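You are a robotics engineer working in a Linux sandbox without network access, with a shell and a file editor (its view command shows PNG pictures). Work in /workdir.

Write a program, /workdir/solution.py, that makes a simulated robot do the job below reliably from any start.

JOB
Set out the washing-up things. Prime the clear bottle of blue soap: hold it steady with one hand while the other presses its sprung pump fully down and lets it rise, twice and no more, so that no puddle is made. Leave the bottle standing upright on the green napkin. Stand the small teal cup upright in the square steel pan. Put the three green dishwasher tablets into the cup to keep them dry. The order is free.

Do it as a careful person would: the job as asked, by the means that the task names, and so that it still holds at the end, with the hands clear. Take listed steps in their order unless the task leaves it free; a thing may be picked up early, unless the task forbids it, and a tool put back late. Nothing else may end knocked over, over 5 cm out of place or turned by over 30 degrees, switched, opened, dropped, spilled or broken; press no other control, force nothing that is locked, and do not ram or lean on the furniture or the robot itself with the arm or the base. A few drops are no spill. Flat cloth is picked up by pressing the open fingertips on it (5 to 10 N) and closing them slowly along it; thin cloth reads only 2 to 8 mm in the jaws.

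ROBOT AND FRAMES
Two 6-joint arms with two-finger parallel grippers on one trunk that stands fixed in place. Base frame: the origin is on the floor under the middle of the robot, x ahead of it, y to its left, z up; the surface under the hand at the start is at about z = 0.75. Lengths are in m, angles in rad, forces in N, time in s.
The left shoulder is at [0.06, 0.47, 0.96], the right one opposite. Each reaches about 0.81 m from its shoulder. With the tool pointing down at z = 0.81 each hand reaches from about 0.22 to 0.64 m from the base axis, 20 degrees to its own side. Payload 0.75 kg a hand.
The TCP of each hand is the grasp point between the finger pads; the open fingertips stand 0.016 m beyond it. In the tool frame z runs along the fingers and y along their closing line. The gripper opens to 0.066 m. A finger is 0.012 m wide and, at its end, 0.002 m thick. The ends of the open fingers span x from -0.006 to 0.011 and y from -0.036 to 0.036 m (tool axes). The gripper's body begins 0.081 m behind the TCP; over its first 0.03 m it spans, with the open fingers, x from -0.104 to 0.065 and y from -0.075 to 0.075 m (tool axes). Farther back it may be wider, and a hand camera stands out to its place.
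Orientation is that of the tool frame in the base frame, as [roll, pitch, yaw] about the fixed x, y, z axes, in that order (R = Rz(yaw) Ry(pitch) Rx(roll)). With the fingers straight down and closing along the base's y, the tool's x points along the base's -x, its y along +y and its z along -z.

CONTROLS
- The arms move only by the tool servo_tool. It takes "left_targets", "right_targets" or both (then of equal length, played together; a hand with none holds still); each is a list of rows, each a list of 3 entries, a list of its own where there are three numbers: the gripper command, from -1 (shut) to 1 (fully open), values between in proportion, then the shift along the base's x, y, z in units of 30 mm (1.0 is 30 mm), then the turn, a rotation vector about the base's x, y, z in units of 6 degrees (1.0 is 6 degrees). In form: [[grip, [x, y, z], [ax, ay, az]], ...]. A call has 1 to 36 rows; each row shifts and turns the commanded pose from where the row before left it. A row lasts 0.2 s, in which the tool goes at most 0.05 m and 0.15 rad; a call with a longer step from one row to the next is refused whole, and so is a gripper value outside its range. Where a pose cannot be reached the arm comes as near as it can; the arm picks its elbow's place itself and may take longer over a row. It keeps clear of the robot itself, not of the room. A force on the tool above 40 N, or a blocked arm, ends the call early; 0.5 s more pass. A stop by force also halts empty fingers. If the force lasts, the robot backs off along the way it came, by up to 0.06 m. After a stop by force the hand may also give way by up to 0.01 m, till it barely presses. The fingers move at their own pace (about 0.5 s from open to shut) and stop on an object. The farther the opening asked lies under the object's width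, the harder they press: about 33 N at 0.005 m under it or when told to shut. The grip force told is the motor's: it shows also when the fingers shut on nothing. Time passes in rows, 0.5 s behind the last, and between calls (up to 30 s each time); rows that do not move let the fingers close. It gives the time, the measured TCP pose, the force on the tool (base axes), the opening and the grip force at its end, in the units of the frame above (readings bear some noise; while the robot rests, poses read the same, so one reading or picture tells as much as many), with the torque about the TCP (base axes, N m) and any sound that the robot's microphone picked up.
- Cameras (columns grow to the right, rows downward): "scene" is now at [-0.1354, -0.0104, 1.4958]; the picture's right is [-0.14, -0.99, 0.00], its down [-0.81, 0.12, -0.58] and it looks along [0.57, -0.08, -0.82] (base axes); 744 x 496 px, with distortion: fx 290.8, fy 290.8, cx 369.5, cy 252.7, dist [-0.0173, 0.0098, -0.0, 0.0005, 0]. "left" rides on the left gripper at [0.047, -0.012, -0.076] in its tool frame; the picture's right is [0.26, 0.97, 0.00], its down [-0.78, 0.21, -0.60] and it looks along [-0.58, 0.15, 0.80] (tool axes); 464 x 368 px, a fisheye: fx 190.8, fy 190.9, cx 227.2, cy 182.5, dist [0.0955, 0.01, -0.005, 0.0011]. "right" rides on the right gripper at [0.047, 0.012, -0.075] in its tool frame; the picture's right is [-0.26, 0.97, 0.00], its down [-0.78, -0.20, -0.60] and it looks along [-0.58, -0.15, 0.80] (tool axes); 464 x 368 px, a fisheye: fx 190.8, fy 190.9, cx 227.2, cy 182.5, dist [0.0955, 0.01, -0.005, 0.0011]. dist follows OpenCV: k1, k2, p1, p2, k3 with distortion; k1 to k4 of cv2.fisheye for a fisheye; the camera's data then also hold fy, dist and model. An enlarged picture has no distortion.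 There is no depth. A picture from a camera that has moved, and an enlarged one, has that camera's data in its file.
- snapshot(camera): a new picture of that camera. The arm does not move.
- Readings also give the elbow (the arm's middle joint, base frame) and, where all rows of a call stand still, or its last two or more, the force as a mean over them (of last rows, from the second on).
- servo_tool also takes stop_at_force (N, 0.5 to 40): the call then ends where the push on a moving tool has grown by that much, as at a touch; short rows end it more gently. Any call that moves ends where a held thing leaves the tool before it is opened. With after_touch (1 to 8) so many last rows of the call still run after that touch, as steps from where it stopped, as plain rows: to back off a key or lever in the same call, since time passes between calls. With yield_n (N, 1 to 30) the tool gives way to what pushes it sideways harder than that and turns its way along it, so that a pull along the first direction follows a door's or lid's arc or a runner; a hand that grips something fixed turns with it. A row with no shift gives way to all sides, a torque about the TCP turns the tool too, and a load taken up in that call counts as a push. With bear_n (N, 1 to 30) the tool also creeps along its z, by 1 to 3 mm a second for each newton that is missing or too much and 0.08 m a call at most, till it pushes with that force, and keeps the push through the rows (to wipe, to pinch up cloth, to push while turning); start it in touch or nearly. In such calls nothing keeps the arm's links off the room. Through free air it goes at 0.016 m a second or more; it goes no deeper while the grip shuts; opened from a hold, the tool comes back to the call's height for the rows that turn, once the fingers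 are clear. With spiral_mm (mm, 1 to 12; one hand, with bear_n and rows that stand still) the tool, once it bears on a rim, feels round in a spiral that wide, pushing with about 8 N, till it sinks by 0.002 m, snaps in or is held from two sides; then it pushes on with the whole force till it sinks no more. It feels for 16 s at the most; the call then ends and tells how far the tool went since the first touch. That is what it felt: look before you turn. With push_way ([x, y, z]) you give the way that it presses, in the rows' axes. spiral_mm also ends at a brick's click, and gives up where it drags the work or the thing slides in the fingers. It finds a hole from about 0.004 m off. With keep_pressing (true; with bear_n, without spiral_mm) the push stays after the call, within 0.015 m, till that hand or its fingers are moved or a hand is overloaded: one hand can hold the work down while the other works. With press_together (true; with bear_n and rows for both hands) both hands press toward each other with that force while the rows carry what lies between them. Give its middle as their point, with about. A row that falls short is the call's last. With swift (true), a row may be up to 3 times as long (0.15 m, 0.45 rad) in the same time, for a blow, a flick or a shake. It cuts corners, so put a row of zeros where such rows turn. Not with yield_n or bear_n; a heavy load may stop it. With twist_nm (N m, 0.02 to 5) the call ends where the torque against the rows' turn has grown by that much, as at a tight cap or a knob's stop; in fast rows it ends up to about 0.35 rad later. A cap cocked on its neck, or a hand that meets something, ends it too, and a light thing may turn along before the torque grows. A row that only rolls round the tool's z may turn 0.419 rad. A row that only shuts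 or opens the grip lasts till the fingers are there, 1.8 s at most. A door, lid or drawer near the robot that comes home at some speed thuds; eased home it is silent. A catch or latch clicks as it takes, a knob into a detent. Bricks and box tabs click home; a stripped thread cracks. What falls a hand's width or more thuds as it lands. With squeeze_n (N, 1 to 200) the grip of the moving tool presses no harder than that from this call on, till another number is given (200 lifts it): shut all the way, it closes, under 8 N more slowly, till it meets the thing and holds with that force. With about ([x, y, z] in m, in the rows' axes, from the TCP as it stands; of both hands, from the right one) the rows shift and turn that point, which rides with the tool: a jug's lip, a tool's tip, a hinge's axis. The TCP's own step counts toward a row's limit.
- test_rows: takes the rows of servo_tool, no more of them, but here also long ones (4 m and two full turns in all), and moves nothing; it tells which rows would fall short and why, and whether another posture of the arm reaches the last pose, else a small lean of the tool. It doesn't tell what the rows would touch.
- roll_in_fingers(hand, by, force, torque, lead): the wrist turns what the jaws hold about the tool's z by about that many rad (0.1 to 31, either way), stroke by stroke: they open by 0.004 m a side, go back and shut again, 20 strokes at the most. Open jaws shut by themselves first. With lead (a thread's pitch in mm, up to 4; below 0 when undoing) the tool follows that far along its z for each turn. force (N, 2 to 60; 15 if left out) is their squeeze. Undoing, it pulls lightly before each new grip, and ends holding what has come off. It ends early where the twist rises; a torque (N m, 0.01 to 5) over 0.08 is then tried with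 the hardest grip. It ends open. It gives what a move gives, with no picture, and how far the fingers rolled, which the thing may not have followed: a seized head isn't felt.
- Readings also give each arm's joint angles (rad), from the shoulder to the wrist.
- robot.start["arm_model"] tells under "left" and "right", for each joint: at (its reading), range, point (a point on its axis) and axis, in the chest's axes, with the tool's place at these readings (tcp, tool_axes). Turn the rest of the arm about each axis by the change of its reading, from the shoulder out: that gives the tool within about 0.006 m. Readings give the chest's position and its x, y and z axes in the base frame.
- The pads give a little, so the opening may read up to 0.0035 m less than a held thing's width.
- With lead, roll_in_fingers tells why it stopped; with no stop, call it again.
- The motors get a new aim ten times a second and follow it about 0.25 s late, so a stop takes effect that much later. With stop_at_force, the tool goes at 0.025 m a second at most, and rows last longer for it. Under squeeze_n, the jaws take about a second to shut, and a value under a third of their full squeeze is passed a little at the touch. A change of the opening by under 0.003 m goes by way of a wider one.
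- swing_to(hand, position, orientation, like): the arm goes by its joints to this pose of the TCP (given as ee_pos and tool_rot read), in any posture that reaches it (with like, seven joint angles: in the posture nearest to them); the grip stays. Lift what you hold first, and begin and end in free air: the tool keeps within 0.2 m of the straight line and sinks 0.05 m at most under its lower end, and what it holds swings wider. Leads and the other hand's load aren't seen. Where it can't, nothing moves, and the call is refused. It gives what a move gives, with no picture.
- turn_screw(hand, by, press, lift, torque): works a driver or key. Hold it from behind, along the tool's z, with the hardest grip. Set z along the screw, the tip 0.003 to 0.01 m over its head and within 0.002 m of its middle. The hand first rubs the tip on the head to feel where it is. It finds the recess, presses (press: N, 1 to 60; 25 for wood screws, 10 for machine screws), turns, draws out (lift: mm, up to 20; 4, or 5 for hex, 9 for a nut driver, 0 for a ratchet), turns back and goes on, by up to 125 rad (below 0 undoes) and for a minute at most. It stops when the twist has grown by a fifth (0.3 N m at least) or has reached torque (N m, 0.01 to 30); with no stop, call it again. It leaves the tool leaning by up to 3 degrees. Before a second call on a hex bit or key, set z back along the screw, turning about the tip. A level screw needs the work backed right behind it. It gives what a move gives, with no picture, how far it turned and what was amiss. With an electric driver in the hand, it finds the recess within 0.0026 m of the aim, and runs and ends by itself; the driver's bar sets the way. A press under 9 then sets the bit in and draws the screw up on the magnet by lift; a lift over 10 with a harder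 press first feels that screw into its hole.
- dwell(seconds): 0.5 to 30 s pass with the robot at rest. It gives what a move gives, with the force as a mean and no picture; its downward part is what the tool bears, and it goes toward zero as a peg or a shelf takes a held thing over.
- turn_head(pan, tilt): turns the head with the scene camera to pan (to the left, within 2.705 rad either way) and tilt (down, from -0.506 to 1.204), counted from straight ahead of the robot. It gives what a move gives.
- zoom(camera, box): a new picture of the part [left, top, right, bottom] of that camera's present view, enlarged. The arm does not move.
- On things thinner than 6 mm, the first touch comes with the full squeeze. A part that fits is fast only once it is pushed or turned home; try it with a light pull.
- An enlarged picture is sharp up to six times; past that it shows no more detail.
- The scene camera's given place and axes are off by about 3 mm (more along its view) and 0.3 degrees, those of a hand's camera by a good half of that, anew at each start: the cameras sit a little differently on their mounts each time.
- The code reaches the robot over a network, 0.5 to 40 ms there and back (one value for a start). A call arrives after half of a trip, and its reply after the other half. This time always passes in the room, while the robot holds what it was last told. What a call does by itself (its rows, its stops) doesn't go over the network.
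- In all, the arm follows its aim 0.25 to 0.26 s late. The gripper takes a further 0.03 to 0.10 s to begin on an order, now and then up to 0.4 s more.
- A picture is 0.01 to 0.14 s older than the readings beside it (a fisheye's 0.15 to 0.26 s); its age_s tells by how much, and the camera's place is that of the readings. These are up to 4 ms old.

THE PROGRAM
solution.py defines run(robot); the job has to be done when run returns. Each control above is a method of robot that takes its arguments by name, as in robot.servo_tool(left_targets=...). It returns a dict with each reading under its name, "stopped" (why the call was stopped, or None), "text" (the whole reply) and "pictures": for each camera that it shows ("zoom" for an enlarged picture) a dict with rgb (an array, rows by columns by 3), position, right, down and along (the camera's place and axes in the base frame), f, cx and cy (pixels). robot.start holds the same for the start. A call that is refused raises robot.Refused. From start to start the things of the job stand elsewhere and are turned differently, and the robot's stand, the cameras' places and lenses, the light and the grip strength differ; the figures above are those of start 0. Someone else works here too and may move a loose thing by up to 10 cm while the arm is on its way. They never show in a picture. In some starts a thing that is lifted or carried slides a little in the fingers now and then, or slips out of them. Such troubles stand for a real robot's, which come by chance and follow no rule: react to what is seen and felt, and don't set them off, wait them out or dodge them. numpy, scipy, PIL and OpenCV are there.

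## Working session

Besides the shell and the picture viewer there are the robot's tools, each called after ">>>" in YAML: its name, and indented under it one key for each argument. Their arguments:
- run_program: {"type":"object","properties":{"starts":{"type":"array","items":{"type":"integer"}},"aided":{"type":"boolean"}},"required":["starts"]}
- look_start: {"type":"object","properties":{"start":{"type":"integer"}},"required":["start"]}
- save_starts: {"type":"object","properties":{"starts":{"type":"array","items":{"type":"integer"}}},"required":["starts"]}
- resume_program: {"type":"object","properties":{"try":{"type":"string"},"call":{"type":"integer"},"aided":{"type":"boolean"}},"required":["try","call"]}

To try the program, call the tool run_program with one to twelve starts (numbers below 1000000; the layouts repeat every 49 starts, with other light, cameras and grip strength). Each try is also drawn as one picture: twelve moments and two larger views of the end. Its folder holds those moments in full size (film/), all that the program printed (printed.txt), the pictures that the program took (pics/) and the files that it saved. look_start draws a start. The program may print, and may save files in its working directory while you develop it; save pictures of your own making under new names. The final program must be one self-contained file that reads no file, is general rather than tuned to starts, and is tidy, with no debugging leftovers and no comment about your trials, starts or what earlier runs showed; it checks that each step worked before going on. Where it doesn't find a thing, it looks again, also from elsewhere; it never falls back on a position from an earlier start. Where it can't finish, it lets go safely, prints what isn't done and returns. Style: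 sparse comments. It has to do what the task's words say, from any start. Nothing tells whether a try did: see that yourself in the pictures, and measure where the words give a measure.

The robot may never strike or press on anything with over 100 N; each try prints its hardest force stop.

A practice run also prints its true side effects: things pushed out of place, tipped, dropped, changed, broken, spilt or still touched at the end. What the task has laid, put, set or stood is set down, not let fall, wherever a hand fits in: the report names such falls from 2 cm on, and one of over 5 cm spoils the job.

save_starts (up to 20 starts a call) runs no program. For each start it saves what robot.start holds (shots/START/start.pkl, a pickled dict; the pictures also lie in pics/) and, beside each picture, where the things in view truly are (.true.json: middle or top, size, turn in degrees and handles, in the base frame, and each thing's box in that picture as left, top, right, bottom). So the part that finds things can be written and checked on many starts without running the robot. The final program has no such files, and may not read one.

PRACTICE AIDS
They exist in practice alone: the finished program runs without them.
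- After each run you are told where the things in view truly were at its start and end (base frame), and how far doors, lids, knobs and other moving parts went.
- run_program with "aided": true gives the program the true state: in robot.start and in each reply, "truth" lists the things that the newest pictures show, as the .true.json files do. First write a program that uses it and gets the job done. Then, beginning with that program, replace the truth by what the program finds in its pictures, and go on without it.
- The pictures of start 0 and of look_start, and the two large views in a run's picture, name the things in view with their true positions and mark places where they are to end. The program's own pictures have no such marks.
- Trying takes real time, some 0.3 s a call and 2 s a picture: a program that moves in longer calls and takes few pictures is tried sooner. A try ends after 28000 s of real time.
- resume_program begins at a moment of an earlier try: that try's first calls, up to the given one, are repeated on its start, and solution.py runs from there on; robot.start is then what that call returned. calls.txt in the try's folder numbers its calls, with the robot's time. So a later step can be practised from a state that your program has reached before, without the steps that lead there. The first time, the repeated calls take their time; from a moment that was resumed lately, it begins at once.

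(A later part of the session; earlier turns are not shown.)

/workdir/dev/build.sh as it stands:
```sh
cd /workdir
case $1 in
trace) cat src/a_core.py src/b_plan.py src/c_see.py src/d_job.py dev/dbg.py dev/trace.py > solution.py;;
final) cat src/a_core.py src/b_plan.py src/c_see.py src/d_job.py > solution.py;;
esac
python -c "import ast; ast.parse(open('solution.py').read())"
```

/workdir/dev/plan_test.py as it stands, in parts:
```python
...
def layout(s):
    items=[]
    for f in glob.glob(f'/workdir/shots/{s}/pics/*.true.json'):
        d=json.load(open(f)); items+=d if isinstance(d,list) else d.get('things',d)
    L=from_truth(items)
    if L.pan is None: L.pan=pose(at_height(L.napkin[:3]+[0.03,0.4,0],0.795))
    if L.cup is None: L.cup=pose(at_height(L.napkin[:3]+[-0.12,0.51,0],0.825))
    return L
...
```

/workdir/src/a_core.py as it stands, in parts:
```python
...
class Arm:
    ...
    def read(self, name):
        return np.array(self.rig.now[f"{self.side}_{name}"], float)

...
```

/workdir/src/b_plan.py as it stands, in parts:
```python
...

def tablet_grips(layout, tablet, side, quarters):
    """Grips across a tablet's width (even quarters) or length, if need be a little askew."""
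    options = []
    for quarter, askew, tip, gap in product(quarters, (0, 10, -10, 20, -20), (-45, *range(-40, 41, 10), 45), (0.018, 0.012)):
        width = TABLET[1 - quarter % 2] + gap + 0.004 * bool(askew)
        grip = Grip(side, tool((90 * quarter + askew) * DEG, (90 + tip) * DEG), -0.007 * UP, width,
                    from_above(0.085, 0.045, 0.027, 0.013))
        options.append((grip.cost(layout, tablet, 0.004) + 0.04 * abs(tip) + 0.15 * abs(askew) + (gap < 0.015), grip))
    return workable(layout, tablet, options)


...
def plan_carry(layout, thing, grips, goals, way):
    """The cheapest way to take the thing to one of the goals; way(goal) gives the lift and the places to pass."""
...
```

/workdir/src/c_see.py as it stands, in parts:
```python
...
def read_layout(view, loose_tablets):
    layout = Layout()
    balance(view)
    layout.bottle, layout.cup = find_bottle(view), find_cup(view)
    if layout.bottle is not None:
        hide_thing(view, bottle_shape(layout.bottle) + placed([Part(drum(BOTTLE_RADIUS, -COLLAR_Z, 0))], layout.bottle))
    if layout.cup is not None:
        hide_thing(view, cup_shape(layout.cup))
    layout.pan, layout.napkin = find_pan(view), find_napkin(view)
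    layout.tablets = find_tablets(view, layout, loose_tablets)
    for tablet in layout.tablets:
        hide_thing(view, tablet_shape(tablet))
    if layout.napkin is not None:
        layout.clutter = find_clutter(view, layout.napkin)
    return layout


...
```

```bash
cd /workdir && sed -n 1,420p src/d_job.py
```

```text
# ---------------------------------------------------------------- the job

Kind = namedtuple("Kind", "name shapes radius sigma widths")
BOTTLE = Kind("the bottle", [bottle_shape], 0.07, [0.01, 0.01, 0.01, 0.07, 0.07, 1e-4], (0.033, 0.046))
CUP = Kind("the cup", [cup_shape], 0.055, [0.01, 0.01, 0.01, 0.02, 0.02, 1e-4], (-0.001, 0.008))
TAB = Kind("the tablet", [tablet_shape, pale_tablet_shape], 0.028, [0.01, 0.01, 0.01, 0.005, 0.005, 0.2], (0.012, 0.042))

REST = {side: inverse(side, np.array([0.28, -0.4 * s, 1.1]), tool(0.3 * s, np.pi / 2), 1) for side, s in MIRROR.items()}
LOOKOUT = {side: inverse(side, np.array([0.4, -0.15 * s, 1.1]), tool(0.5 * s, 1.1), 1) for side, s in MIRROR.items()}
SHOULDER_JOINT = np.eye(6)[1]
DROP_DEPTHS = (0.017, 0.014, 0.008)
TABLET_RELAY = np.array([0.3, 0.06, TABLE + TABLET[2]])
BOTTLE_RELAY = np.array([0.36, -0.05, TABLE + COLLAR_Z])


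class Job:
    def __init__(self, robot):
        self.rig = Rig(robot)
        self.arms = {"left": self.rig.left, "right": self.rig.right}
        self.layout = Layout()
        self.presses = self.stowed = 0
        self.engaged = {}
        self.tablet_grip = None
        self.tries_left = {self.bottle_step: 10, self.tablet_step: 14, self.bottle_relay: 3, self.cup_step: 5}

    # Moving and looking

    def travel(self, arm, goal):
        """Swing to these joint angles, with the arm raised on the way if it would pass close to something."""
        def room(*stops):
            poses = [forward(arm.side, q) for a, b in zip(stops, stops[1:]) for q in np.linspace(a, b, 16)]
            return min(min(self.layout.room(arm.side, p, R, OPEN), p[2] - TABLE - 0.02) for p, R in poses)

        start = arm.q
        need = min(0.06, room(start, start), room(goal, goal)) - 0.006
        ways = [(start, start - first * SHOULDER_JOINT, goal - last * SHOULDER_JOINT, goal)
                for first, last in ((0, 0), (0, 0.25), (0.25, 0), (0.25, 0.25), (0, 0.5), (0.5, 0), (0.5, 0.5))]
        way = next((way for way in ways if room(*way) > need), ways[-1])
        for before, q in zip(way, way[1:]):
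            if norm(q - before) > 0.1:
                arm.swing(q)

    def clear_hands(self):
        """Let go of whatever a step has left half done, all but a tablet in the air, and park the arms."""
        if self.tablet_grip and not self.holds(self.rig.left, TAB):
            self.tablet_grip = self.rig.left.load = None
        while self.engaged:
            side, (grip, thing) = self.engaged.popitem()
            arm = self.arms[side]
            self.layout.failures.append((side, arm.R))
            if arm.load is None:
                arm.jaws(grip.width)
            arm.rise(0.01)
            arm.go(*within_reach(side, arm.p + frame(thing) @ grip.way[0], arm.R))
        for side, arm in self.arms.items():
            self.travel(arm, REST[side])

    def scene(self):
        return self.rig.enlarge("scene", self.rig.scene, WORK_AREA)

    def loose_tablets(self):
        return 3 - self.stowed - bool(self.tablet_grip)

    def missing(self):
        names = [f"the {name}" for name in THINGS if getattr(self.layout, name) is None]
        return names + ["a tablet"] * (len(self.layout.tablets) < self.loose_tablets())

    def survey(self):
        """Find the things with the scene camera, and what that misses with the hands' cameras."""
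        before, view = self.layout, self.scene()
        self.layout = layout = read_layout(view, self.loose_tablets())
        layout.failures = before.failures
        layout.clutter += [(middle, radius) for middle, radius in before.clutter
                           if not view.shows(view.project(middle + ring(radius / 2, 0))).all()]
        self.stowed = min(self.stowed, 3 - len(layout.tablets))
        for side in ("right", "left"):
            if self.missing():
                arm = self.arms[side]
                self.travel(arm, LOOKOUT[side])
                view = arm.look(np.array([0.45, arm.p[1] / 3, TABLE]), 0.33)
                complete(layout, read_layout(view, self.loose_tablets()))
                self.travel(arm, REST[side])

    def spot(self, arm, thing, kind, reach):
        view = arm.look(thing[:3], kind.radius + reach)
        for shape in kind.shapes:
            seen, quality = locate(view, shape, thing[:6], kind.sigma, reach)
            if quality > 0.5:
                return seen
        raise Trouble(f"{kind.name} is not where it was")

    def approach(self, grip, thing):
        bend = np.sign(posture(grip.side, *grip.pose(thing))[1][4])
        self.travel(self.arms[grip.side], inverse(grip.side, *grip.stage(thing, grip.way[0] + 0.012 * UP), bend))
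        self.engaged[grip.side] = (grip, thing)

    def home_in(self, grip, thing, kind):
        """Come down to a grip in stages, each corrected by the hand's camera. Gives the thing as the arm reads it."""
        arm = self.arms[grip.side]
        self.approach(grip, thing)
        for i, shift in enumerate(grip.way):
            for _ in range(3):
                arm.go(*grip.stage(thing, shift), step=0.012)
                thing = self.spot(arm, thing, kind, 0.012 if i else 0.03)
                if norm((grip.stage(thing, shift)[0] - arm.p)[:2]) < 0.003 + 0.12 * norm(shift):
                    break
        arm.go(*grip.pose(thing), step=0.008)
        return thing

    def withdraw(self, grip, thing):
        for shift in grip.way[1::-1]:
            self.arms[grip.side].go(*grip.stage(thing, shift), step=0.015)
        del self.engaged[grip.side]

    # Carrying

    def holds(self, arm, kind):
        return kind.widths[0] < arm.width < kind.widths[1]

    def check_hold(self, arm, kind):
        if not self.holds(arm, kind):
            raise Trouble(f"{kind.name} is not in the fingers")

    def take(self, grip, thing, kind):
        arm = self.arms[grip.side]
        arm.jaws(grip.width)
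        seen = self.home_in(grip, thing, kind)
        arm.jaws(0.0)
        self.check_hold(arm, kind)
        return seen

    def hover(self, grip, place, lift, kind):
        arm = self.arms[grip.side]
        arm.go(*grip.stage(place, lift * UP), step=0.015, within=0.005)
        self.check_hold(arm, kind)

    def set_down(self, grip, place):
        arm = self.arms[grip.side]
        arm.move(*grip.pose(place, 0.008 * UP), step=0.01)
        arm.press(2, 2.0)
        arm.jaws(grip.width)
        arm.rise(0.008)
        self.withdraw(grip, place)

    def carry(self, plan, kind, review=None):
        """Take a thing along its places; review may choose another goal from above the planned one."""
        grip, (start, _, goal) = plan.grip, plan.places
        error = self.take(grip, start, kind) - start
        try:
            for place in plan.places:
                self.hover(grip, place + error, plan.lift, kind)
            if review:
                goal = review(grip, goal)
                self.hover(grip, goal + error, plan.lift, kind)
        except Trouble:
            if self.holds(self.arms[grip.side], kind):
                self.hover(grip, start + error, plan.lift, kind)
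                self.set_down(grip, start + error)
            raise
        self.set_down(grip, goal + error)

    def follow_pan(self, grip, goal):
        layout, pan = self.layout, find_pan(self.scene())
        if pan is None or norm(pan[:2] - layout.pan[:2]) < 0.01:
            return goal
        layout.pan = pan
        options = ranked((cost + grip.cost(layout, place, 0.01, layout.cup), place)
                         for cost, place in pan_places(layout) if abs(wrap(place[5] - goal[5])) < 0.8)
        if not options:
            raise Trouble("the pan has been moved")
        return options[0][1]

    # Priming

    def pump(self, holder, bottle):
        """The bottle's pose as the holding hand sees it, with the depth of the pump as a seventh number."""
        view = holder.look(bottle[:3], 0.08)
        sigma = [0.005, 0.005, 0.005, 0.03, 0.03, 1e-4, 0.01]
        fits = [fit(view, bottle_shape, [*bottle[:6], down], sigma, (14, 8, 4, 2)) for down in (0, STROKE / 2, STROKE)]
        seen, quality = max(fits, key=lambda result: result[1])
        if quality < 0.5:
            raise Trouble("the pump is not in sight")
        return seen

    def steady(self, hold):
        """Bear on the bottle; see that both fingertips are on its shoulder and that it has kept its place."""
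        holder = self.arms[hold.side]
        holder.jaws(hold.width)
        bottle = self.home_in(hold, self.layout.bottle, BOTTLE)
        holder.press(10, keep_pressing=True)
        bottle = self.pump(holder, bottle)
        for side in (-0.5, 0.5):
            x, y, z = (holder.p + holder.R @ (TIP + [0, side * holder.width, 0]) - bottle[:3]) @ frame(bottle)
            if np.hypot(x, y) > BOTTLE_RADIUS or abs(z - hold.offset[2]) > 0.003:
                raise Trouble("the bottle is not held")
        now = settle(self.scene(), bottle_shape, self.layout.bottle, 0.04)
        if now is not None and norm(now[:2] - self.layout.bottle[:2]) > 0.007:
            raise Trouble("the bottle has been moved")
        return bottle

    def prime(self, hold, push):
        holder, presser = self.arms[hold.side], self.arms[push.side]
        presser.jaws(0.0)
        held = self.steady(hold)
        top = held[6]
        bottle = self.home_in(push, self.layout.bottle, BOTTLE)
        while True:
            self.presses += 1
            for force in (12, 18, 24):
                presser.press(force, keep_pressing=True)
                held = self.pump(holder, held)
                if held[6] - top > STROKE - 0.001:
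                    break
            if held[6] - top < 0.7 * STROKE:
                self.presses -= 1
                raise Trouble("the pump did not go down")
            presser.rise(STROKE + 0.015)
            held = self.pump(holder, held)
            if held[6] - top > 0.003:
                raise Trouble("the pump did not rise")
            if self.presses == 2:
                break
            bottle = self.spot(presser, bottle, BOTTLE, 0.012)
            presser.go(*push.pose(bottle), step=0.008)
        self.withdraw(push, bottle)
        self.travel(presser, REST[push.side])
        holder.rise(0.01)
        self.withdraw(hold, held)

    # Tablets

    def fetch(self, grip, tablet, drop):
        seen = self.take(grip, tablet, TAB)
        self.layout.tablets = [other for other in self.layout.tablets if other is not tablet]
        p, R = grip.pose(tablet)
        self.tablet_grip, self.rig.left.load = grip, (pale_tablet_shape(tablet)[0].points - p) @ R
        self.hover(grip, seen, 0.06, TAB)
        self.deliver(drop)

    def deliver(self, drop):
        """Release the tablet inside the cup; the jaws open only a little, as wider ones would wedge there."""
        arm = self.rig.left
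        cup = self.home_in(drop, self.layout.cup, CUP)
        self.check_hold(arm, TAB)
        for _ in range(3):
            arm.jaws(arm.width + 0.0055)
            arm.jaws(0.006)
            if not self.holds(arm, TAB):
                break
            arm.rise(0.006)
        else:
            raise Trouble("the tablet stays in the fingers")
        self.tablet_grip = arm.load = None
        self.stowed += 1
        self.withdraw(drop, cup)

    def lay_down(self):
        grip, layout = self.tablet_grip, self.layout
        options = ranked((cost + grip.cost(layout, place, 0.01), place)
                         for cost, place in halfway_places(layout, None, TABLET_RELAY, 0.05))
        if not options:
            raise Trouble("there is no room for the tablet")
        place = options[0][1]
        self.approach(grip, place)
        self.set_down(grip, place + pose(0.012 * UP))
        self.tablet_grip = self.rig.left.load = None

    # Choosing the next step

    def bottle_to_do(self):
        layout = self.layout
        if layout.bottle is None or layout.napkin is None:
            return False
        return self.presses < 2 or layout.on_napkin(layout.bottle) < 0.075

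    def bottle_step(self):
        layout = self.layout
        if not self.bottle_to_do():
            return None
        if self.presses < 2 and layout.ready_to_prime():
            _, hold, push = plan_priming(layout)
            if hold:
                return partial(self.prime, hold, push)
        plan = plan_bottle(layout, priming_places(layout) if self.presses < 2 else napkin_places(layout))
        return plan and partial(self.carry, plan, BOTTLE)

    def bottle_relay(self):
        """Where one grip cannot bring the bottle to its place, it first goes where it is easier to take."""
        layout = self.layout
        if not self.bottle_to_do() or not self.tries_left[self.bottle_step]:
            return None
        plan = plan_bottle(layout, halfway_places(layout, layout.bottle, BOTTLE_RELAY, 0.06))
        return plan and partial(self.carry, plan, BOTTLE)

    def tablet_step(self):
        layout, drop = self.layout, None
        if layout.cup is not None:
            _, drop = next(dropping_grips(layout, DROP_DEPTHS[min(self.stowed, 2)]), (None, None))
        if not drop:
            return None
        if self.tablet_grip:
            return partial(self.deliver, drop)
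        options = ranked((cost, grip, tablet) for tablet in layout.tablets
                         for cost, grip in islice(tablet_grips(layout, tablet, "left", (0, 2)), 1))
        if options:
            return partial(self.fetch, *options[0][1:], drop)
        for tablet, side in product(layout.tablets, ("left", "right")):
            plan = plan_carry(layout, tablet, tablet_grips(layout, tablet, side, range(4)),
                              halfway_places(layout, tablet, TABLET_RELAY, 0.05), partial(over_the_pan, tablet))
            if plan:
                return partial(self.carry, plan, TAB)
        return None

    def cup_step(self):
        layout = self.layout
        if layout.cup is None or layout.pan is None or layout.in_pan(layout.cup):
            return None
        plan = plan_carry(layout, layout.cup, cup_grips(layout), pan_places(layout), partial(over_the_pan, layout.cup))
        return plan and partial(self.carry, plan, CUP, self.follow_pan)

    def next_step(self):
        for choose in [self.tablet_step] if self.tablet_grip else self.tries_left:
            step = self.tries_left[choose] and choose()
            if step:
                self.tries_left[choose] -= 1
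                return step
        return self.tablet_grip and self.lay_down

    def undone(self):
        layout = self.layout
        stands = layout.bottle is not None and layout.napkin is not None and layout.on_napkin(layout.bottle) > 0.05
        checks = {f"the pump was pressed {self.presses} of 2 times": self.presses == 2,
                  "the bottle does not stand on the napkin": stands,
                  f"{self.stowed} of 3 tablets are in the cup": self.stowed == 3,
                  "the cup does not stand in the pan": layout.cup is not None and layout.in_pan(layout.cup)}
        return [text for text, done in checks.items() if not done] + [f"{name} was not found" for name in self.missing()]

    def run(self):
        for attempt in range(40):
            try:
                self.clear_hands()
                if attempt == 0:
                    for arm in self.arms.values():
                        arm.find_mount()
                self.survey()
                step = self.next_step()
                if not step:
                    break
                step()
            except Trouble as trouble:
                print(f"Looking again: {trouble}.")
        undone = self.undone()
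        print("Not done: " + "; ".join(undone) + "." if undone else "Done.")


def run(robot):
    Job(robot).run()
```

```bash
cd /workdir && cat dev/trace.py dev/dbg.py && cat dev/plan5.py && ls runs | tail -8 && ls dev
```

```text
# ---- dev only: trace to a file
import builtins as _b
_LOG = open('trace.txt', 'w')
def log(*a):
    _b.print(*a, file=_LOG, flush=True)
def print(*a):
    _b.print(*a); log(*a)
_locate = locate
_RIG = []
def locate(view, shape, x0, sigma, reach, *a):
    x, q = _locate(view, shape, x0, sigma, reach, *a)
    log(f'  d{_N[0] + 1:03d} see', shape.__name__[:3], 'jump', mm(x[:3] - x0[:3]), 'lean/yaw', np.round((x[3:6] - np.r_[0, 0, x0[5]]) / DEG, 1), 'q %.2f' % q)
    shot(view, shape(x), shape.__name__[:3])
    return x, q
_LAST = {}
def _tr(full=False):
    out = []
    for t in _RIG[0].now.get('truth', []):
        s = None
        if t['name'] in ('hand soap bottle', 'brush cup', 'dishwasher tablet', 'cake pan', 'bunch of keys'):
            s = t['name'].split()[-1][:3] + ' %.0f %.0f %.0f t%s' % (t['centre'][0] * 1e3, t['centre'][1] * 1e3, t['foot_top_z'][0] * 1e3, t.get('tilt'))
        if t['name'] == 'hand soap pump': s = 'pump %.1f' % abs(t['now'] * 1e3)
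        if t['name'] == 'green napkin': s = 'nap %.0f %.0f %.2f' % (t['centre'][0] * 1e3, t['centre'][1] * 1e3, t['lies_open'])
        if s: out.append(s)
    new = [s for s in out if full or s not in _LAST.get('all', [])]
    _LAST['all'] = (out + _LAST.get('all', []))[:60]
    return '; '.join(new)
def _wrap(cls, name, after):
    f = getattr(cls, name)
    def g(self, *a, **k):
        t0 = _RIG[0].now['time'] if _RIG else 0
        r = f(self, *a, **k)
        after(self, r, a, k, t0)
        return r
    setattr(cls, name, g)
_wrap(Rig, '__init__', lambda s, r, a, k, t0: _RIG.append(s))
def _call(s, r, a, k, t0):
    _LAST['n'] = _LAST.get('n', 0) + 1
    if r.get('stopped'): print('STOP call', _LAST['n'], r['stopped'])
    snd = [l for l in r.get('text', '').splitlines() if 'thud' in l or 'heard' in l or 'sound' in l.lower()]
    if snd: log('   SOUND call', _LAST['n'], snd)
_wrap(Rig, 'call', _call)
for _n in ('press', 'rise', 'jaws'):
    _wrap(Arm, _n, lambda s, r, a, k, t0, _n=_n: log(f' {s.side[0]} {_n}{np.round(a, 3).tolist()} c{_LAST["n"]} p', mm(s.p), 'w', mm(s.width), 'g', s.read('gripper_force'), 'F', s.read('force'), '|', _tr()))
_wrap(Arm, 'go', lambda s, r, a, k, t0: log(f' {s.side[0]} go c{_LAST["n"]} off', mm(s.p - a[0]), 'w', mm(s.width), '|', _tr()))
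_wrap(Job, 'pump', lambda s, r, a, k, t0: log('  pump depth', mm(r[6]), 'tips', mm((a[0].p + a[0].R @ TIP - r[:3]) @ frame(r) @ about(2, bearing(a[0].R[:, 2]) - r[5])), 'Fh', a[0].read('force'), _tr()))
def _final(s, r, a, k, t0):
    grip, kind = a[0], a[2]; arm = s.arms[grip.side]
    x, q = _locate(arm.look(r[:3], kind.radius + 0.012), kind.shapes[0], r[:6], kind.sigma, 0.012)
    log('  FINAL', kind.name[4:7], 'err', mm((arm.p - grip.pose(x)[0]) @ about(2, bearing(arm.R[:, 1]) - np.pi / 2)), 'q %.2f' % q, 'pitch %.0f' % np.degrees(np.arcsin(-arm.R[2, 2])), 'stretch %.3f' % stretch(arm.side, arm.p, arm.R))
_wrap(Job, 'home_in', _final)
def _inhand(s, r, a, k, t0):
    grip, place, lift, kind = a; arm = s.arms[grip.side]
    F = arm.R @ grip.R.T
    yaw = bearing(F[:, 0]); lean = turn_of(F @ about(2, -yaw))
    x0 = np.r_[arm.p + arm.R @ TIP - F @ grip.offset, lean[:2], yaw]
    view = arm.look(x0[:3], kind.radius + 0.012)
    x, q = _locate(view, kind.shapes[0], x0, kind.sigma, 0.012)
    shot(view, kind.shapes[0](x), 'inhand')
    log(f'  d{_N[0]:03d} INHAND', kind.name[4:7], mm(x[:3] - x0[:3]), 'lean', np.round((x[3:5] - x0[3:5]) / DEG, 1), 'q %.2f' % q, _tr())
_wrap(Job, 'hover', _inhand)
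_read_layout = read_layout
def read_layout(view, n):
    _N[0] += 1
    _pk.dump((_RIG[0].now['pictures']['zoom'], _RIG[0].now.get('truth', [])), open(f's{_N[0]:03d}.pkl', 'wb'))
    L = _read_layout(view, n)
    f = lambda x: None if x is None else '%.0f %.0f %.0f' % (x[0] * 1e3, x[1] * 1e3, x[5] / DEG)
    log(f'SURVEY s{_N[0]:03d}', {n[:3]: f(getattr(L, n)) for n in THINGS}, [f(t) for t in L.tablets], [(mm(m[:2]).tolist(), round(r * 1e3)) for m, r in L.clutter],
        'gap %.1f' % (1e3 * (-L.on_napkin(L.bottle) - BOTTLE_RADIUS)) if L.bottle is not None and L.napkin is not None else '')
    log('   truth', _tr(True))
    return L
for _n in ('prime', 'carry', 'fetch', 'deliver', 'lay_down'):
    def _before(name):
        f = getattr(Job, name)
        def g(self, *a, **k):
            more = f'{a[1].name} {a[0].grip.side} lift {a[0].lift} to {mm(a[0].places[2][:2])} turn {(a[0].places[2][5] - a[0].places[0][5]) / DEG:.0f}' if name == 'carry' else ''
            log(name.upper(), 't=%.0f' % self.rig.now['time'], 'call', _LAST['n'], more); return f(self, *a, **k)
        setattr(Job, name, g)
    _before(_n)


# ---- dev only
import pickle as _pk
np.set_printoptions(precision=1, suppress=True, linewidth=200)
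_N = [0]
def shot(view, parts, name):
    im = np.ascontiguousarray(view.rgb[:, :, ::-1]).astype(np.uint8)
    for part in parts:
        hull = cv2.convexHull(view.project(part.points).astype(np.float32))[:, 0]
        cv2.polylines(im, [np.round(hull * 16).astype(np.int32)], True, (0, 0, 255) if part.feature else (0, 255, 255), 1, cv2.LINE_AA, 4)
    _N[0] += 1
    cv2.imwrite(f'd{_N[0]:03d}_{name}.jpg', im)
def truth(rig, name):
    return [t for t in rig.now.get('truth', []) if t['name'] == name]
def mm(v): return np.round(np.asarray(v) * 1000, 1)
exec(open('/workdir/dev/plan_test.py').read().split("if __name__")[0])
exec(open('/workdir/src/c_see.py').read()+open('/workdir/src/d_job.py').read())
class Rig:
    def __init__(s,r): s.left=s.right=None
def simulate(L):
    j=Job(None); j.layout=L; out=[]
    if not L.clutter: L.clutter=[(at_height(L.napkin[:3]+[-0.12,-0.029,0],TABLE),0.041)]
    for k in range(25):
        st=j.next_step()
        if not st: break
        n=st.func.__name__; a=st.args
        if n=='carry':
            c,kind=a[:2]; g=c.places[2]
            tag=kind.name[4:7]
            if kind is BOTTLE:
                d=(g[:3]-L.napkin[:3])@about(2,wrap(L.napkin[5],np.pi/2))
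                tag+='(%.0f,%.0f)'%(d[0]*100,d[1]*100)
            out.append(tag+' '+desc(c.grip,c.places[0]).replace(' ','')+' t%.0f l%.0f'%((g[5]-c.places[0][5])/DEG,c.lift*1e3))
            if kind is BOTTLE: L.bottle=g
            elif kind is CUP: L.cup=g
            else: L.tablets=[g if t is c.places[0] else t for t in L.tablets]
        elif n=='prime': j.presses=2; out.append('PRIME '+desc(a[0],L.bottle).replace(' ','')+'/'+desc(a[1],L.bottle).replace(' ',''))
        elif n=='fetch': j.stowed+=1; L.tablets=[t for t in L.tablets if t is not a[1]]; out.append('T')
    return out,j.undone()
if __name__=='__main__':
  for s in range(int(sys.argv[1]),49,2):
    t0=time.time(); out,u=simulate(layout(s)); print(s,*out,u or '','%.0fs'%(time.time()-t0),sep='|',flush=True)
023_start207
023_start208
023_start209
023_start210
023_start211
024_start200
024_start202
024_start205
an1.py
build.sh
colstat.py
dbg.py
e1.py
e10.py
e11.py
e12.py
e13.py
e14.py
e15.py
e16.py
e2.py
e3.py
e4.py
e5.py
e6.py
e7.py
e8.py
e9.py
geo.py
geo2.py
geo3.py
geo4.py
lib0.py
m0.png
m12.png
m24.png
m36.png
mont.py
nap.py
p0.txt
p1.txt
pan_fit.py
plan2.py
plan3.py
plan4.py
plan5.py
plan_test.py
pnp.py
see_all.py
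see_low.py
see_show.py
see_test.py
show.py
summ.py
surv.py
t1.py
t6.py
tabfit.py
trace.py
truth_survey.py
v.png
v1.png
vis0.py
```

```bash
cd /workdir && python - <<'E'
import re
p='src/b_plan.py'; s=open(p).read()
s=s.replace('''def tablet_grips(layout, tablet, side, quarters):
    """Grips across a tablet's width (even quarters) or length, if need be a little askew."""
    options = []
    for quarter, askew, tip, gap in product(quarters, (0, 10, -10, 20, -20), (-45, *range(-40, 41, 10), 45), (0.018, 0.012)):
''','''def tablet_grips(layout, tablet, sides, quarters):
    """Grips across a tablet's width (even quarters) or length, if need be a little askew."""
    options, tips = [], (-45, *range(-40, 41, 10), 45)
    for side, quarter, askew, tip, gap in product(sides, quarters, (0, 10, -10, 20, -20), tips, (0.018, 0.012)):
''')
open(p,'w').write(s)
p='src/d_job.py'; s=open(p).read()
s=s.replace('''islice(tablet_grips(layout, tablet, "left", (0, 2)), 1))''','''islice(tablet_grips(layout, tablet, ["left"], (0, 2)), 1))''')
s=s.replace('''        for tablet, side in product(layout.tablets, ("left", "right")):
            plan = plan_carry(layout, tablet, tablet_grips(layout, tablet, side, range(4)),
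''','''        for tablet in layout.tablets:
            plan = plan_carry(layout, tablet, tablet_grips(layout, tablet, self.arms, range(4)),
''')
s=s.replace("0.012 if i else 0.03)","0.012 if i else 0.04)")
open(p,'w').write(s)
E
(python dev/plan5.py 0 > dev/p0.txt 2>&1 &) ; python dev/plan5.py 1 > dev/p1.txt 2>&1; sleep 20; cat dev/p0.txt dev/p1.txt | sort -n | cut -c1-230; sh dev/build.sh trace
```

```text
0|bot(-19,10) rd-63p80 t-80 l18|PRIME ld22p27/rd37p45|bot(0,0) rd-38p80 t-8 l18|T|T|T|cup ld93p90 t0 l63||8s
1|bot(-19,10) rd-64p50 t260 l18|PRIME ld22p27/rd37p45|bot(0,0) rd-38p80 t-8 l18|T|T|T|cup ld93p90 t0 l63||7s
2|bot(-19,10) rd-64p80 t-58 l18|PRIME ld22p27/rd37p45|bot(0,0) rd-38p80 t-8 l18|T|T|tab ld136p80 t362 l63|T|cup ld93p90 t0 l63||8s
3|bot(-19,10) rd-55p80 t-70 l18|PRIME ld22p27/rd37p45|bot(0,0) rd-38p80 t-8 l18|T|T|tab rd135p70 t358 l63|T|cup ld93p90 t0 l63||7s
4|bot(-10,19) rd123p60 t419 l34|PRIME rd122p27/ld82p55|bot(0,0) rd121p80 t2 l18|T|T|tab ld134p80 t358 l63|T|cup ld93p90 t0 l63||8s
5|bot(-10,19) rd135p60 t464 l18|PRIME rd122p27/ld82p55|bot(0,0) rd118p80 t2 l18|T|T|T|cup ld87p90 t0 l63||8s
6|bot(-19,10) rd-66p50 t-81 l18|PRIME ld22p27/rd37p45|bot(0,0) rd-37p70 t-8 l18|T|T|tab rd154p45 t337 l63|T|cup ld-96p90 t0 l63||6s
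7|bot(-8,19) rd127p70 t372 l18|PRIME ld52p27/rd112p55|bot(0,0) rd127p80 t2 l18|T|T|tab ld-39p80 t4 l63|T|cup ld98p90 t0 l63||6s
8|bot(-7,19) rd114p60 t332 l18|PRIME ld47p27/rd112p55|bot(0,0) rd123p80 t2 l18|T|T|T|cup ld93p90 t0 l63||6s
9|bot(-10,19) rd143p70 t452 l18|PRIME ld47p27/rd112p55|bot(0,0) rd125p80 t-38 l18|T|T|T|cup ld-51p80 t0 l63||5s
10|bot(-10,19) rd128p70 t349 l18|PRIME ld57p27/rd112p55|bot(0,0) rd129p80 t2 l18|T|T|T|cup ld55p80 t0 l63||5s
11|bot(-7,19) ld30p40 t284 l18|PRIME rd122p27/ld82p55|bot(0,0) rd119p70 t2 l18|T|T|T|cup ld87p90 t0 l63||6s
12|bot(-19,10) rd-54p60 t-82 l18|PRIME ld17p27/rd37p45|bot(0,0) rd-33p80 t-8 l18|T|T|T|cup ld-51p80 t0 l63||5s
13|bot(-19,10) rd-57p50 t-82 l18|PRIME ld22p27/rd37p45|bot(0,0) rd-37p70 t-8 l18|T|T|T|cup ld-96p90 t0 l63||6s
14|bot(-10,19) rd124p60 t361 l18|PRIME ld47p27/rd112p55|bot(0,0) rd125p80 t-38 l18|T|T|T|cup ld-51p80 t0 l63||5s
15|bot(-19,10) rd-61p50 t265 l18|PRIME ld22p27/rd37p45|bot(0,0) rd-38p80 t-8 l18|T|T|T|cup ld93p90 t0 l63||7s
16|T|T|T|bot(-14,13) ld-132p50 t-8 l18|bot(-19,10) rd-44p80 t-72 l18|PRIME rd-33p27/ld-53p45|bot(0,0) rd-46p80 t12 l18|cup ld-61p90 t0 l63||25s
17|bot(-10,19) rd144p60 t462 l18|PRIME ld47p27/rd112p55|bot(0,0) rd125p80 t-38 l18|T|T|T|cup ld-51p80 t0 l63||5s
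18|bot(-10,19) rd115p60 t345 l18|PRIME rd122p27/ld82p55|bot(0,0) rd121p80 t2 l18|T|T|T|cup ld93p90 t0 l63||7s
19|bot(-19,10) rd-38p60 t15 l18|PRIME ld22p27/rd37p45|bot(0,0) rd-38p80 t-8 l18|T|T|T|cup ld93p90 t0 l63||6s
20|bot(-19,10) rd-41p40 t8 l18|PRIME rd-33p27/ld-38p45|bot(0,0) rd-42p80 t-8 l18|T|T|T|cup ld87p90 t0 l63||6s
21|bot(-10,19) rd144p60 t457 l18|PRIME rd122p27/ld82p55|bot(0,0) rd121p80 t2 l18|T|T|T|cup ld93p90 t0 l63||7s
22|bot(-8,19) rd125p50 t373 l18|PRIME rd122p27/ld82p55|bot(0,0) rd119p70 t2 l18|T|T|T|cup ld87p90 t0 l63||7s
23|bot(-10,19) rd-43p80 t275 l18|PRIME rd122p27/ld82p55|bot(0,0) rd121p80 t2 l18|T|T|T|cup ld93p90 t0 l63||7s
24|bot(-19,10) rd-40p40 t11 l18|PRIME ld22p27/rd37p45|bot(0,0) rd-37p70 t-8 l18|T|T|T|cup ld-96p90 t0 l63||6s
25|bot(-10,19) rd136p50 t460 l18|PRIME rd122p27/ld82p55|bot(0,0) rd118p80 t2 l18|T|T|T|cup ld87p90 t0 l63||7s
26|bot(-19,10) rd-35p70 t38 l18|PRIME ld17p27/rd37p45|bot(0,0) rd-33p80 t-8 l18|T|T|tab rd125p45 t387 l63|T|cup ld-51p80 t0 l63||6s
27|bot(-19,10) rd-59p40 t-75 l18|PRIME rd-33p27/ld-53p45|bot(0,0) rd-46p80 t12 l18|T|T|T|cup ld-61p90 t0 l63||8s
28|bot(-19,10) rd-59p50 t-67 l18|PRIME ld22p27/rd37p45|bot(0,0) rd-37p70 t-8 l18|T|T|T|cup ld-96p90 t0 l63||6s
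29|bot(-10,19) rd120p70 t416 l18|PRIME rd122p27/ld82p55|bot(0,0) rd121p80 t2 l18|T|T|T|cup ld93p90 t0 l63||7s
30|T|T|T|bot(-19,19) ld-138p50 t370 l18|bot(-10,19) rd116p70 t118 l18|PRIME rd127p27/ld82p55|bot(0,0) rd121p70 t-18 l18|cup ld-96p90 t0 l63||19s
31|bot(-10,19) rd144p60 t466 l18|PRIME ld47p27/rd112p55|bot(0,0) rd125p80 t-38 l18|T|T|T|cup ld-51p80 t0 l63||6s
32|bot(-10,19) rd145p50 t433 l18|PRIME rd122p27/ld82p55|bot(0,0) rd118p80 t2 l18|T|T|T|cup ld87p90 t0 l63||7s
33|bot(-10,19) rd118p50 t356 l18|PRIME ld52p27/rd112p55|bot(0,0) rd128p60 t-38 l18|T|T|T|cup ld47p80 t0 l63||4s
34|bot(-19,10) rd-49p60 t6 l18|PRIME ld17p27/rd37p45|bot(0,0) rd-33p80 t-8 l18|T|T|T|cup ld-51p80 t0 l63||5s
35|bot(-19,10) rd-46p80 t-65 l18|PRIME ld17p27/rd37p45|bot(0,0) rd-33p80 t-8 l18|T|T|T|cup ld-51p80 t0 l63||6s
36|bot(-19,10) rd-68p60 t266 l18|PRIME rd-33p27/ld-38p45|bot(0,0) rd-42p80 t-8 l18|T|T|tab ld129p80 t361 l63|T|cup ld87p90 t0 l63||9s
37|T|T|T|bot(-23,24) rd161p50 t355 l18|bot(-10,19) rd116p60 t118 l18|PRIME ld52p27/rd112p55|bot(0,0) rd128p60 t-38 l18|cup ld47p80 t0 l63||11s
38|bot(-10,19) ld42p50 t333 l18|PRIME rd127p27/ld82p55|bot(0,0) rd121p70 t-18 l18|T|T|T|cup ld-96p90 t0 l63||5s
39|bot(-10,19) rd123p60 t380 l34|PRIME rd122p27/ld82p55|bot(0,0) rd121p80 t2 l18|T|T|T|cup ld93p90 t0 l63||7s
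40|bot(-19,10) rd-38p70 t-19 l18|PRIME ld17p27/rd37p45|bot(0,0) rd-33p80 t-8 l18|T|T|T|cup ld-51p80 t0 l63||6s
41|bot(-3,19) rd114p50 t338 l18|PRIME ld47p27/rd97p55|bot(0,0) rd126p70 t2 l18|T|T|T|cup ld93p90 t0 l63||5s
42|bot(-10,19) rd138p50 t468 l18|PRIME ld47p27/rd112p55|bot(0,0) rd125p80 t-38 l18|T|T|T|cup ld-51p80 t0 l63||6s
43|bot(-19,10) rd-61p50 t-82 l18|PRIME ld12p27/rd37p45|bot(0,0) rd-28p70 t-8 l18|T|T|T|cup ld47p80 t0 l63||4s
45|bot(-19,10) rd-57p70 t-82 l18|PRIME ld22p27/rd37p45|bot(0,0) rd-38p80 t-8 l18|T|T|T|cup ld93p90 t0 l63||7s
47|bot(-10,19) rd139p50 t467 l18|PRIME rd127p27/ld82p55|bot(0,0) rd121p70 t-18 l18|T|T|T|cup ld-96p90 t0 l63||6s
```

>>> run_program:
  starts: [251,261,271,256]
  aided: true

```text
start 251: the program ran to its end; ended at 310 s after 303 calls; force stops 0; side effects: none; picture: runs/025_start251/film.png
truly, at the start (base frame, m): hand soap bottle middle [0.425, 0.062, 0.828], turned 179.0 degrees; hand soap pump middle [0.425, 0.066, 0.928], slid to -0.0 (shut 0.0, open 0.013); green napkin middle [0.57, -0.21, 0.75], its own corners [[0.697, -0.041, 0.75], [0.4, -0.083, 0.75], [0.442, -0.38, 0.75], [0.739, -0.338, 0.75]], 100% lying open; brush cup middle [0.45, 0.3, 0.788], turned 180.0 degrees; cakepan top [0.6, 0.19, 0.754], turned 180.0 degrees; dishwasher tablet middle [0.358, 0.191, 0.758], turned 137.0 degrees; dishwasher tablet middle [0.341, 0.091, 0.758], turned -57.0 degrees; dishwasher tablet middle [0.565, 0.052, 0.758], turned -157.0 degrees; bunch of keys middle [0.45, -0.23, 0.754], turned -150.0 degrees
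truly, at the end (base frame, m): hand soap bottle middle [0.567, -0.213, 0.829], turned 109.0 degrees; hand soap pump middle [0.571, -0.212, 0.929], slid to -0.0 (shut 0.0, open 0.013); green napkin middle [0.574, -0.208, 0.75], its own corners [[0.697, -0.038, 0.75], [0.406, -0.09, 0.75], [0.449, -0.373, 0.75], [0.74, -0.335, 0.75]], 100% lying open; brush cup middle [0.568, 0.205, 0.792], turned 179.0 degrees; cakepan top [0.6, 0.19, 0.754], turned 180.0 degrees; dishwasher tablet middle [0.569, 0.206, 0.782], turned -19.0 degrees; dishwasher tablet middle [0.567, 0.206, 0.766], turned -18.0 degrees; dishwasher tablet middle [0.568, 0.206, 0.798], turned 154.0 degrees; bunch of keys middle [0.461, -0.228, 0.754], turned -150.0 degrees
truly, parts that move: hand soap pump slides from 0 (shut) to 13 (open) mm: -0 at the start, -0 to 13 on the way, -0 at the end
Looking again: the tablet is not where it was.
Done.

start 261: the program ran to its end; ended at 302 s after 280 calls; force stops 0; side effects: none; picture: runs/025_start261/film.png
truly, at the start (base frame, m): hand soap bottle middle [0.583, 0.059, 0.828], turned 178.0 degrees; hand soap pump middle [0.583, 0.063, 0.928], slid to -0.0 (shut 0.0, open 0.013); green napkin middle [0.52, -0.16, 0.75], its own corners [[0.647, 0.009, 0.75], [0.35, -0.033, 0.75], [0.392, -0.329, 0.75], [0.689, -0.288, 0.75]], 100% lying open; brush cup middle [0.4, 0.35, 0.788], turned 180.0 degrees; cakepan top [0.55, 0.24, 0.754], turned -180.0 degrees; dishwasher tablet middle [0.335, 0.228, 0.758], turned -85.0 degrees; dishwasher tablet middle [0.244, 0.117, 0.758], turned -74.0 degrees; dishwasher tablet middle [0.336, 0.082, 0.758], turned 96.0 degrees; cake pan middle [0.55, 0.24, 0.772], turned -180.0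 degrees
truly, at the end (base frame, m): hand soap bottle middle [0.527, -0.167, 0.829], turned 91.0 degrees; hand soap pump middle [0.531, -0.167, 0.929], slid to -0.0 (shut 0.0, open 0.013); green napkin middle [0.52, -0.16, 0.75], its own corners [[0.647, 0.009, 0.75], [0.351, -0.037, 0.75], [0.392, -0.329, 0.75], [0.689, -0.287, 0.75]], 100% lying open; brush cup middle [0.55, 0.25, 0.792], turned 178.0 degrees; cakepan top [0.55, 0.24, 0.754], turned -180.0 degrees; dishwasher tablet middle [0.55, 0.251, 0.798], turned -20.0 degrees; dishwasher tablet middle [0.551, 0.252, 0.766], turned -22.0 degrees; dishwasher tablet middle [0.55, 0.254, 0.782], turned 145.0 degrees; bunch of keys middle [0.4, -0.18, 0.754], turned -151.0 degrees
truly, parts that move: hand soap pump slides from 0 (shut) to 13 (open) mm: -0 at the start, -0 to 13 on the way, -0 at the end
Done.

start 271: the program ran to its end; ended at 303 s after 309 calls; force stops 0; side effects: none; picture: runs/025_start271/film.png
truly, at the start (base frame, m): hand soap bottle middle [0.385, -0.003, 0.828], turned 60.0 degrees; hand soap pump middle [0.388, -0.005, 0.928], slid to -0.0 (shut 0.0, open 0.013); green napkin middle [0.57, -0.26, 0.75], its own corners [[0.697, -0.091, 0.75], [0.4, -0.133, 0.75], [0.442, -0.43, 0.75], [0.739, -0.388, 0.75]], 100% lying open; brush cup middle [0.45, 0.25, 0.788], turned 180.0 degrees; cakepan top [0.6, 0.14, 0.754], turned 180.0 degrees; dishwasher tablet middle [0.464, 0.133, 0.758], turned 122.0 degrees; dishwasher tablet middle [0.415, 0.086, 0.758], turned -87.0 degrees; dishwasher tablet middle [0.544, 0.007, 0.758], turned -87.0 degrees; bunch of keys middle [0.45, -0.28, 0.754], turned -150.0 degrees
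truly, at the end (base frame, m): hand soap bottle middle [0.577, -0.262, 0.829], turned 89.0 degrees; hand soap pump middle [0.581, -0.262, 0.929], slid to -0.0 (shut 0.0, open 0.013); green napkin middle [0.57, -0.26, 0.75], its own corners [[0.697, -0.091, 0.75], [0.401, -0.133, 0.75], [0.442, -0.429, 0.75], [0.739, -0.388, 0.75]], 100% lying open; brush cup middle [0.563, 0.17, 0.792], turned 177.0 degrees; cakepan top [0.6, 0.14, 0.754], turned 180.0 degrees; dishwasher tablet middle [0.563, 0.168, 0.782], turned -14.0 degrees; dishwasher tablet middle [0.565, 0.17, 0.766], turned 152.0 degrees; dishwasher tablet middle [0.56, 0.169, 0.798], turned 157.0 degrees; bunch of keys middle [0.45, -0.28, 0.754], turned -150.0 degrees
truly, parts that move: hand soap pump slides from 0 (shut) to 13 (open) mm: -0 at the start, -0 to 13 on the way, -0 at the end
Looking again: the tablet is not where it was.
Done.

start 256: the program ran to its end; ended at 240 s after 255 calls; force stops 0; side effects: none; picture: runs/025_start256/film.png
truly, at the start (base frame, m): hand soap bottle middle [0.585, 0.024, 0.828], turned 84.0 degrees; hand soap pump middle [0.589, 0.023, 0.928], slid to -0.0 (shut 0.0, open 0.013); green napkin middle [0.52, -0.21, 0.75], its own corners [[0.647, -0.041, 0.75], [0.35, -0.083, 0.75], [0.392, -0.38, 0.75], [0.689, -0.338, 0.75]], 100% lying open; brush cup middle [0.4, 0.3, 0.788], turned 180.0 degrees; cakepan top [0.55, 0.19, 0.754], turned 180.0 degrees; dishwasher tablet middle [0.311, 0.179, 0.758], turned -110.0 degrees; dishwasher tablet middle [0.326, 0.015, 0.758], turned 101.0 degrees; dishwasher tablet middle [0.418, 0.061, 0.758], turned -72.0 degrees
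truly, at the end (base frame, m): hand soap bottle middle [0.534, -0.198, 0.829], turned -10.0 degrees; hand soap pump middle [0.533, -0.202, 0.929], slid to -0.0 (shut 0.0, open 0.013); green napkin middle [0.513, -0.209, 0.751], its own corners [[0.639, -0.056, 0.75], [0.351, -0.083, 0.75], [0.391, -0.379, 0.75], [0.684, -0.317, 0.75]], 97% lying open; brush cup middle [0.546, 0.191, 0.792], turned 172.0 degrees; cakepan top [0.55, 0.19, 0.754], turned 180.0 degrees; dishwasher tablet middle [0.544, 0.192, 0.766], turned -16.0 degrees; dishwasher tablet middle [0.543, 0.192, 0.782], turned 163.0 degrees; dishwasher tablet middle [0.544, 0.193, 0.798], turned -40.0 degrees; bunch of keys middle [0.4, -0.23, 0.754], turned -151.0 degrees
truly, parts that move: hand soap pump slides from 0 (shut) to 13 (open) mm: -0 at the start, -0 to 13 on the way, -0 at the end
Done.
```

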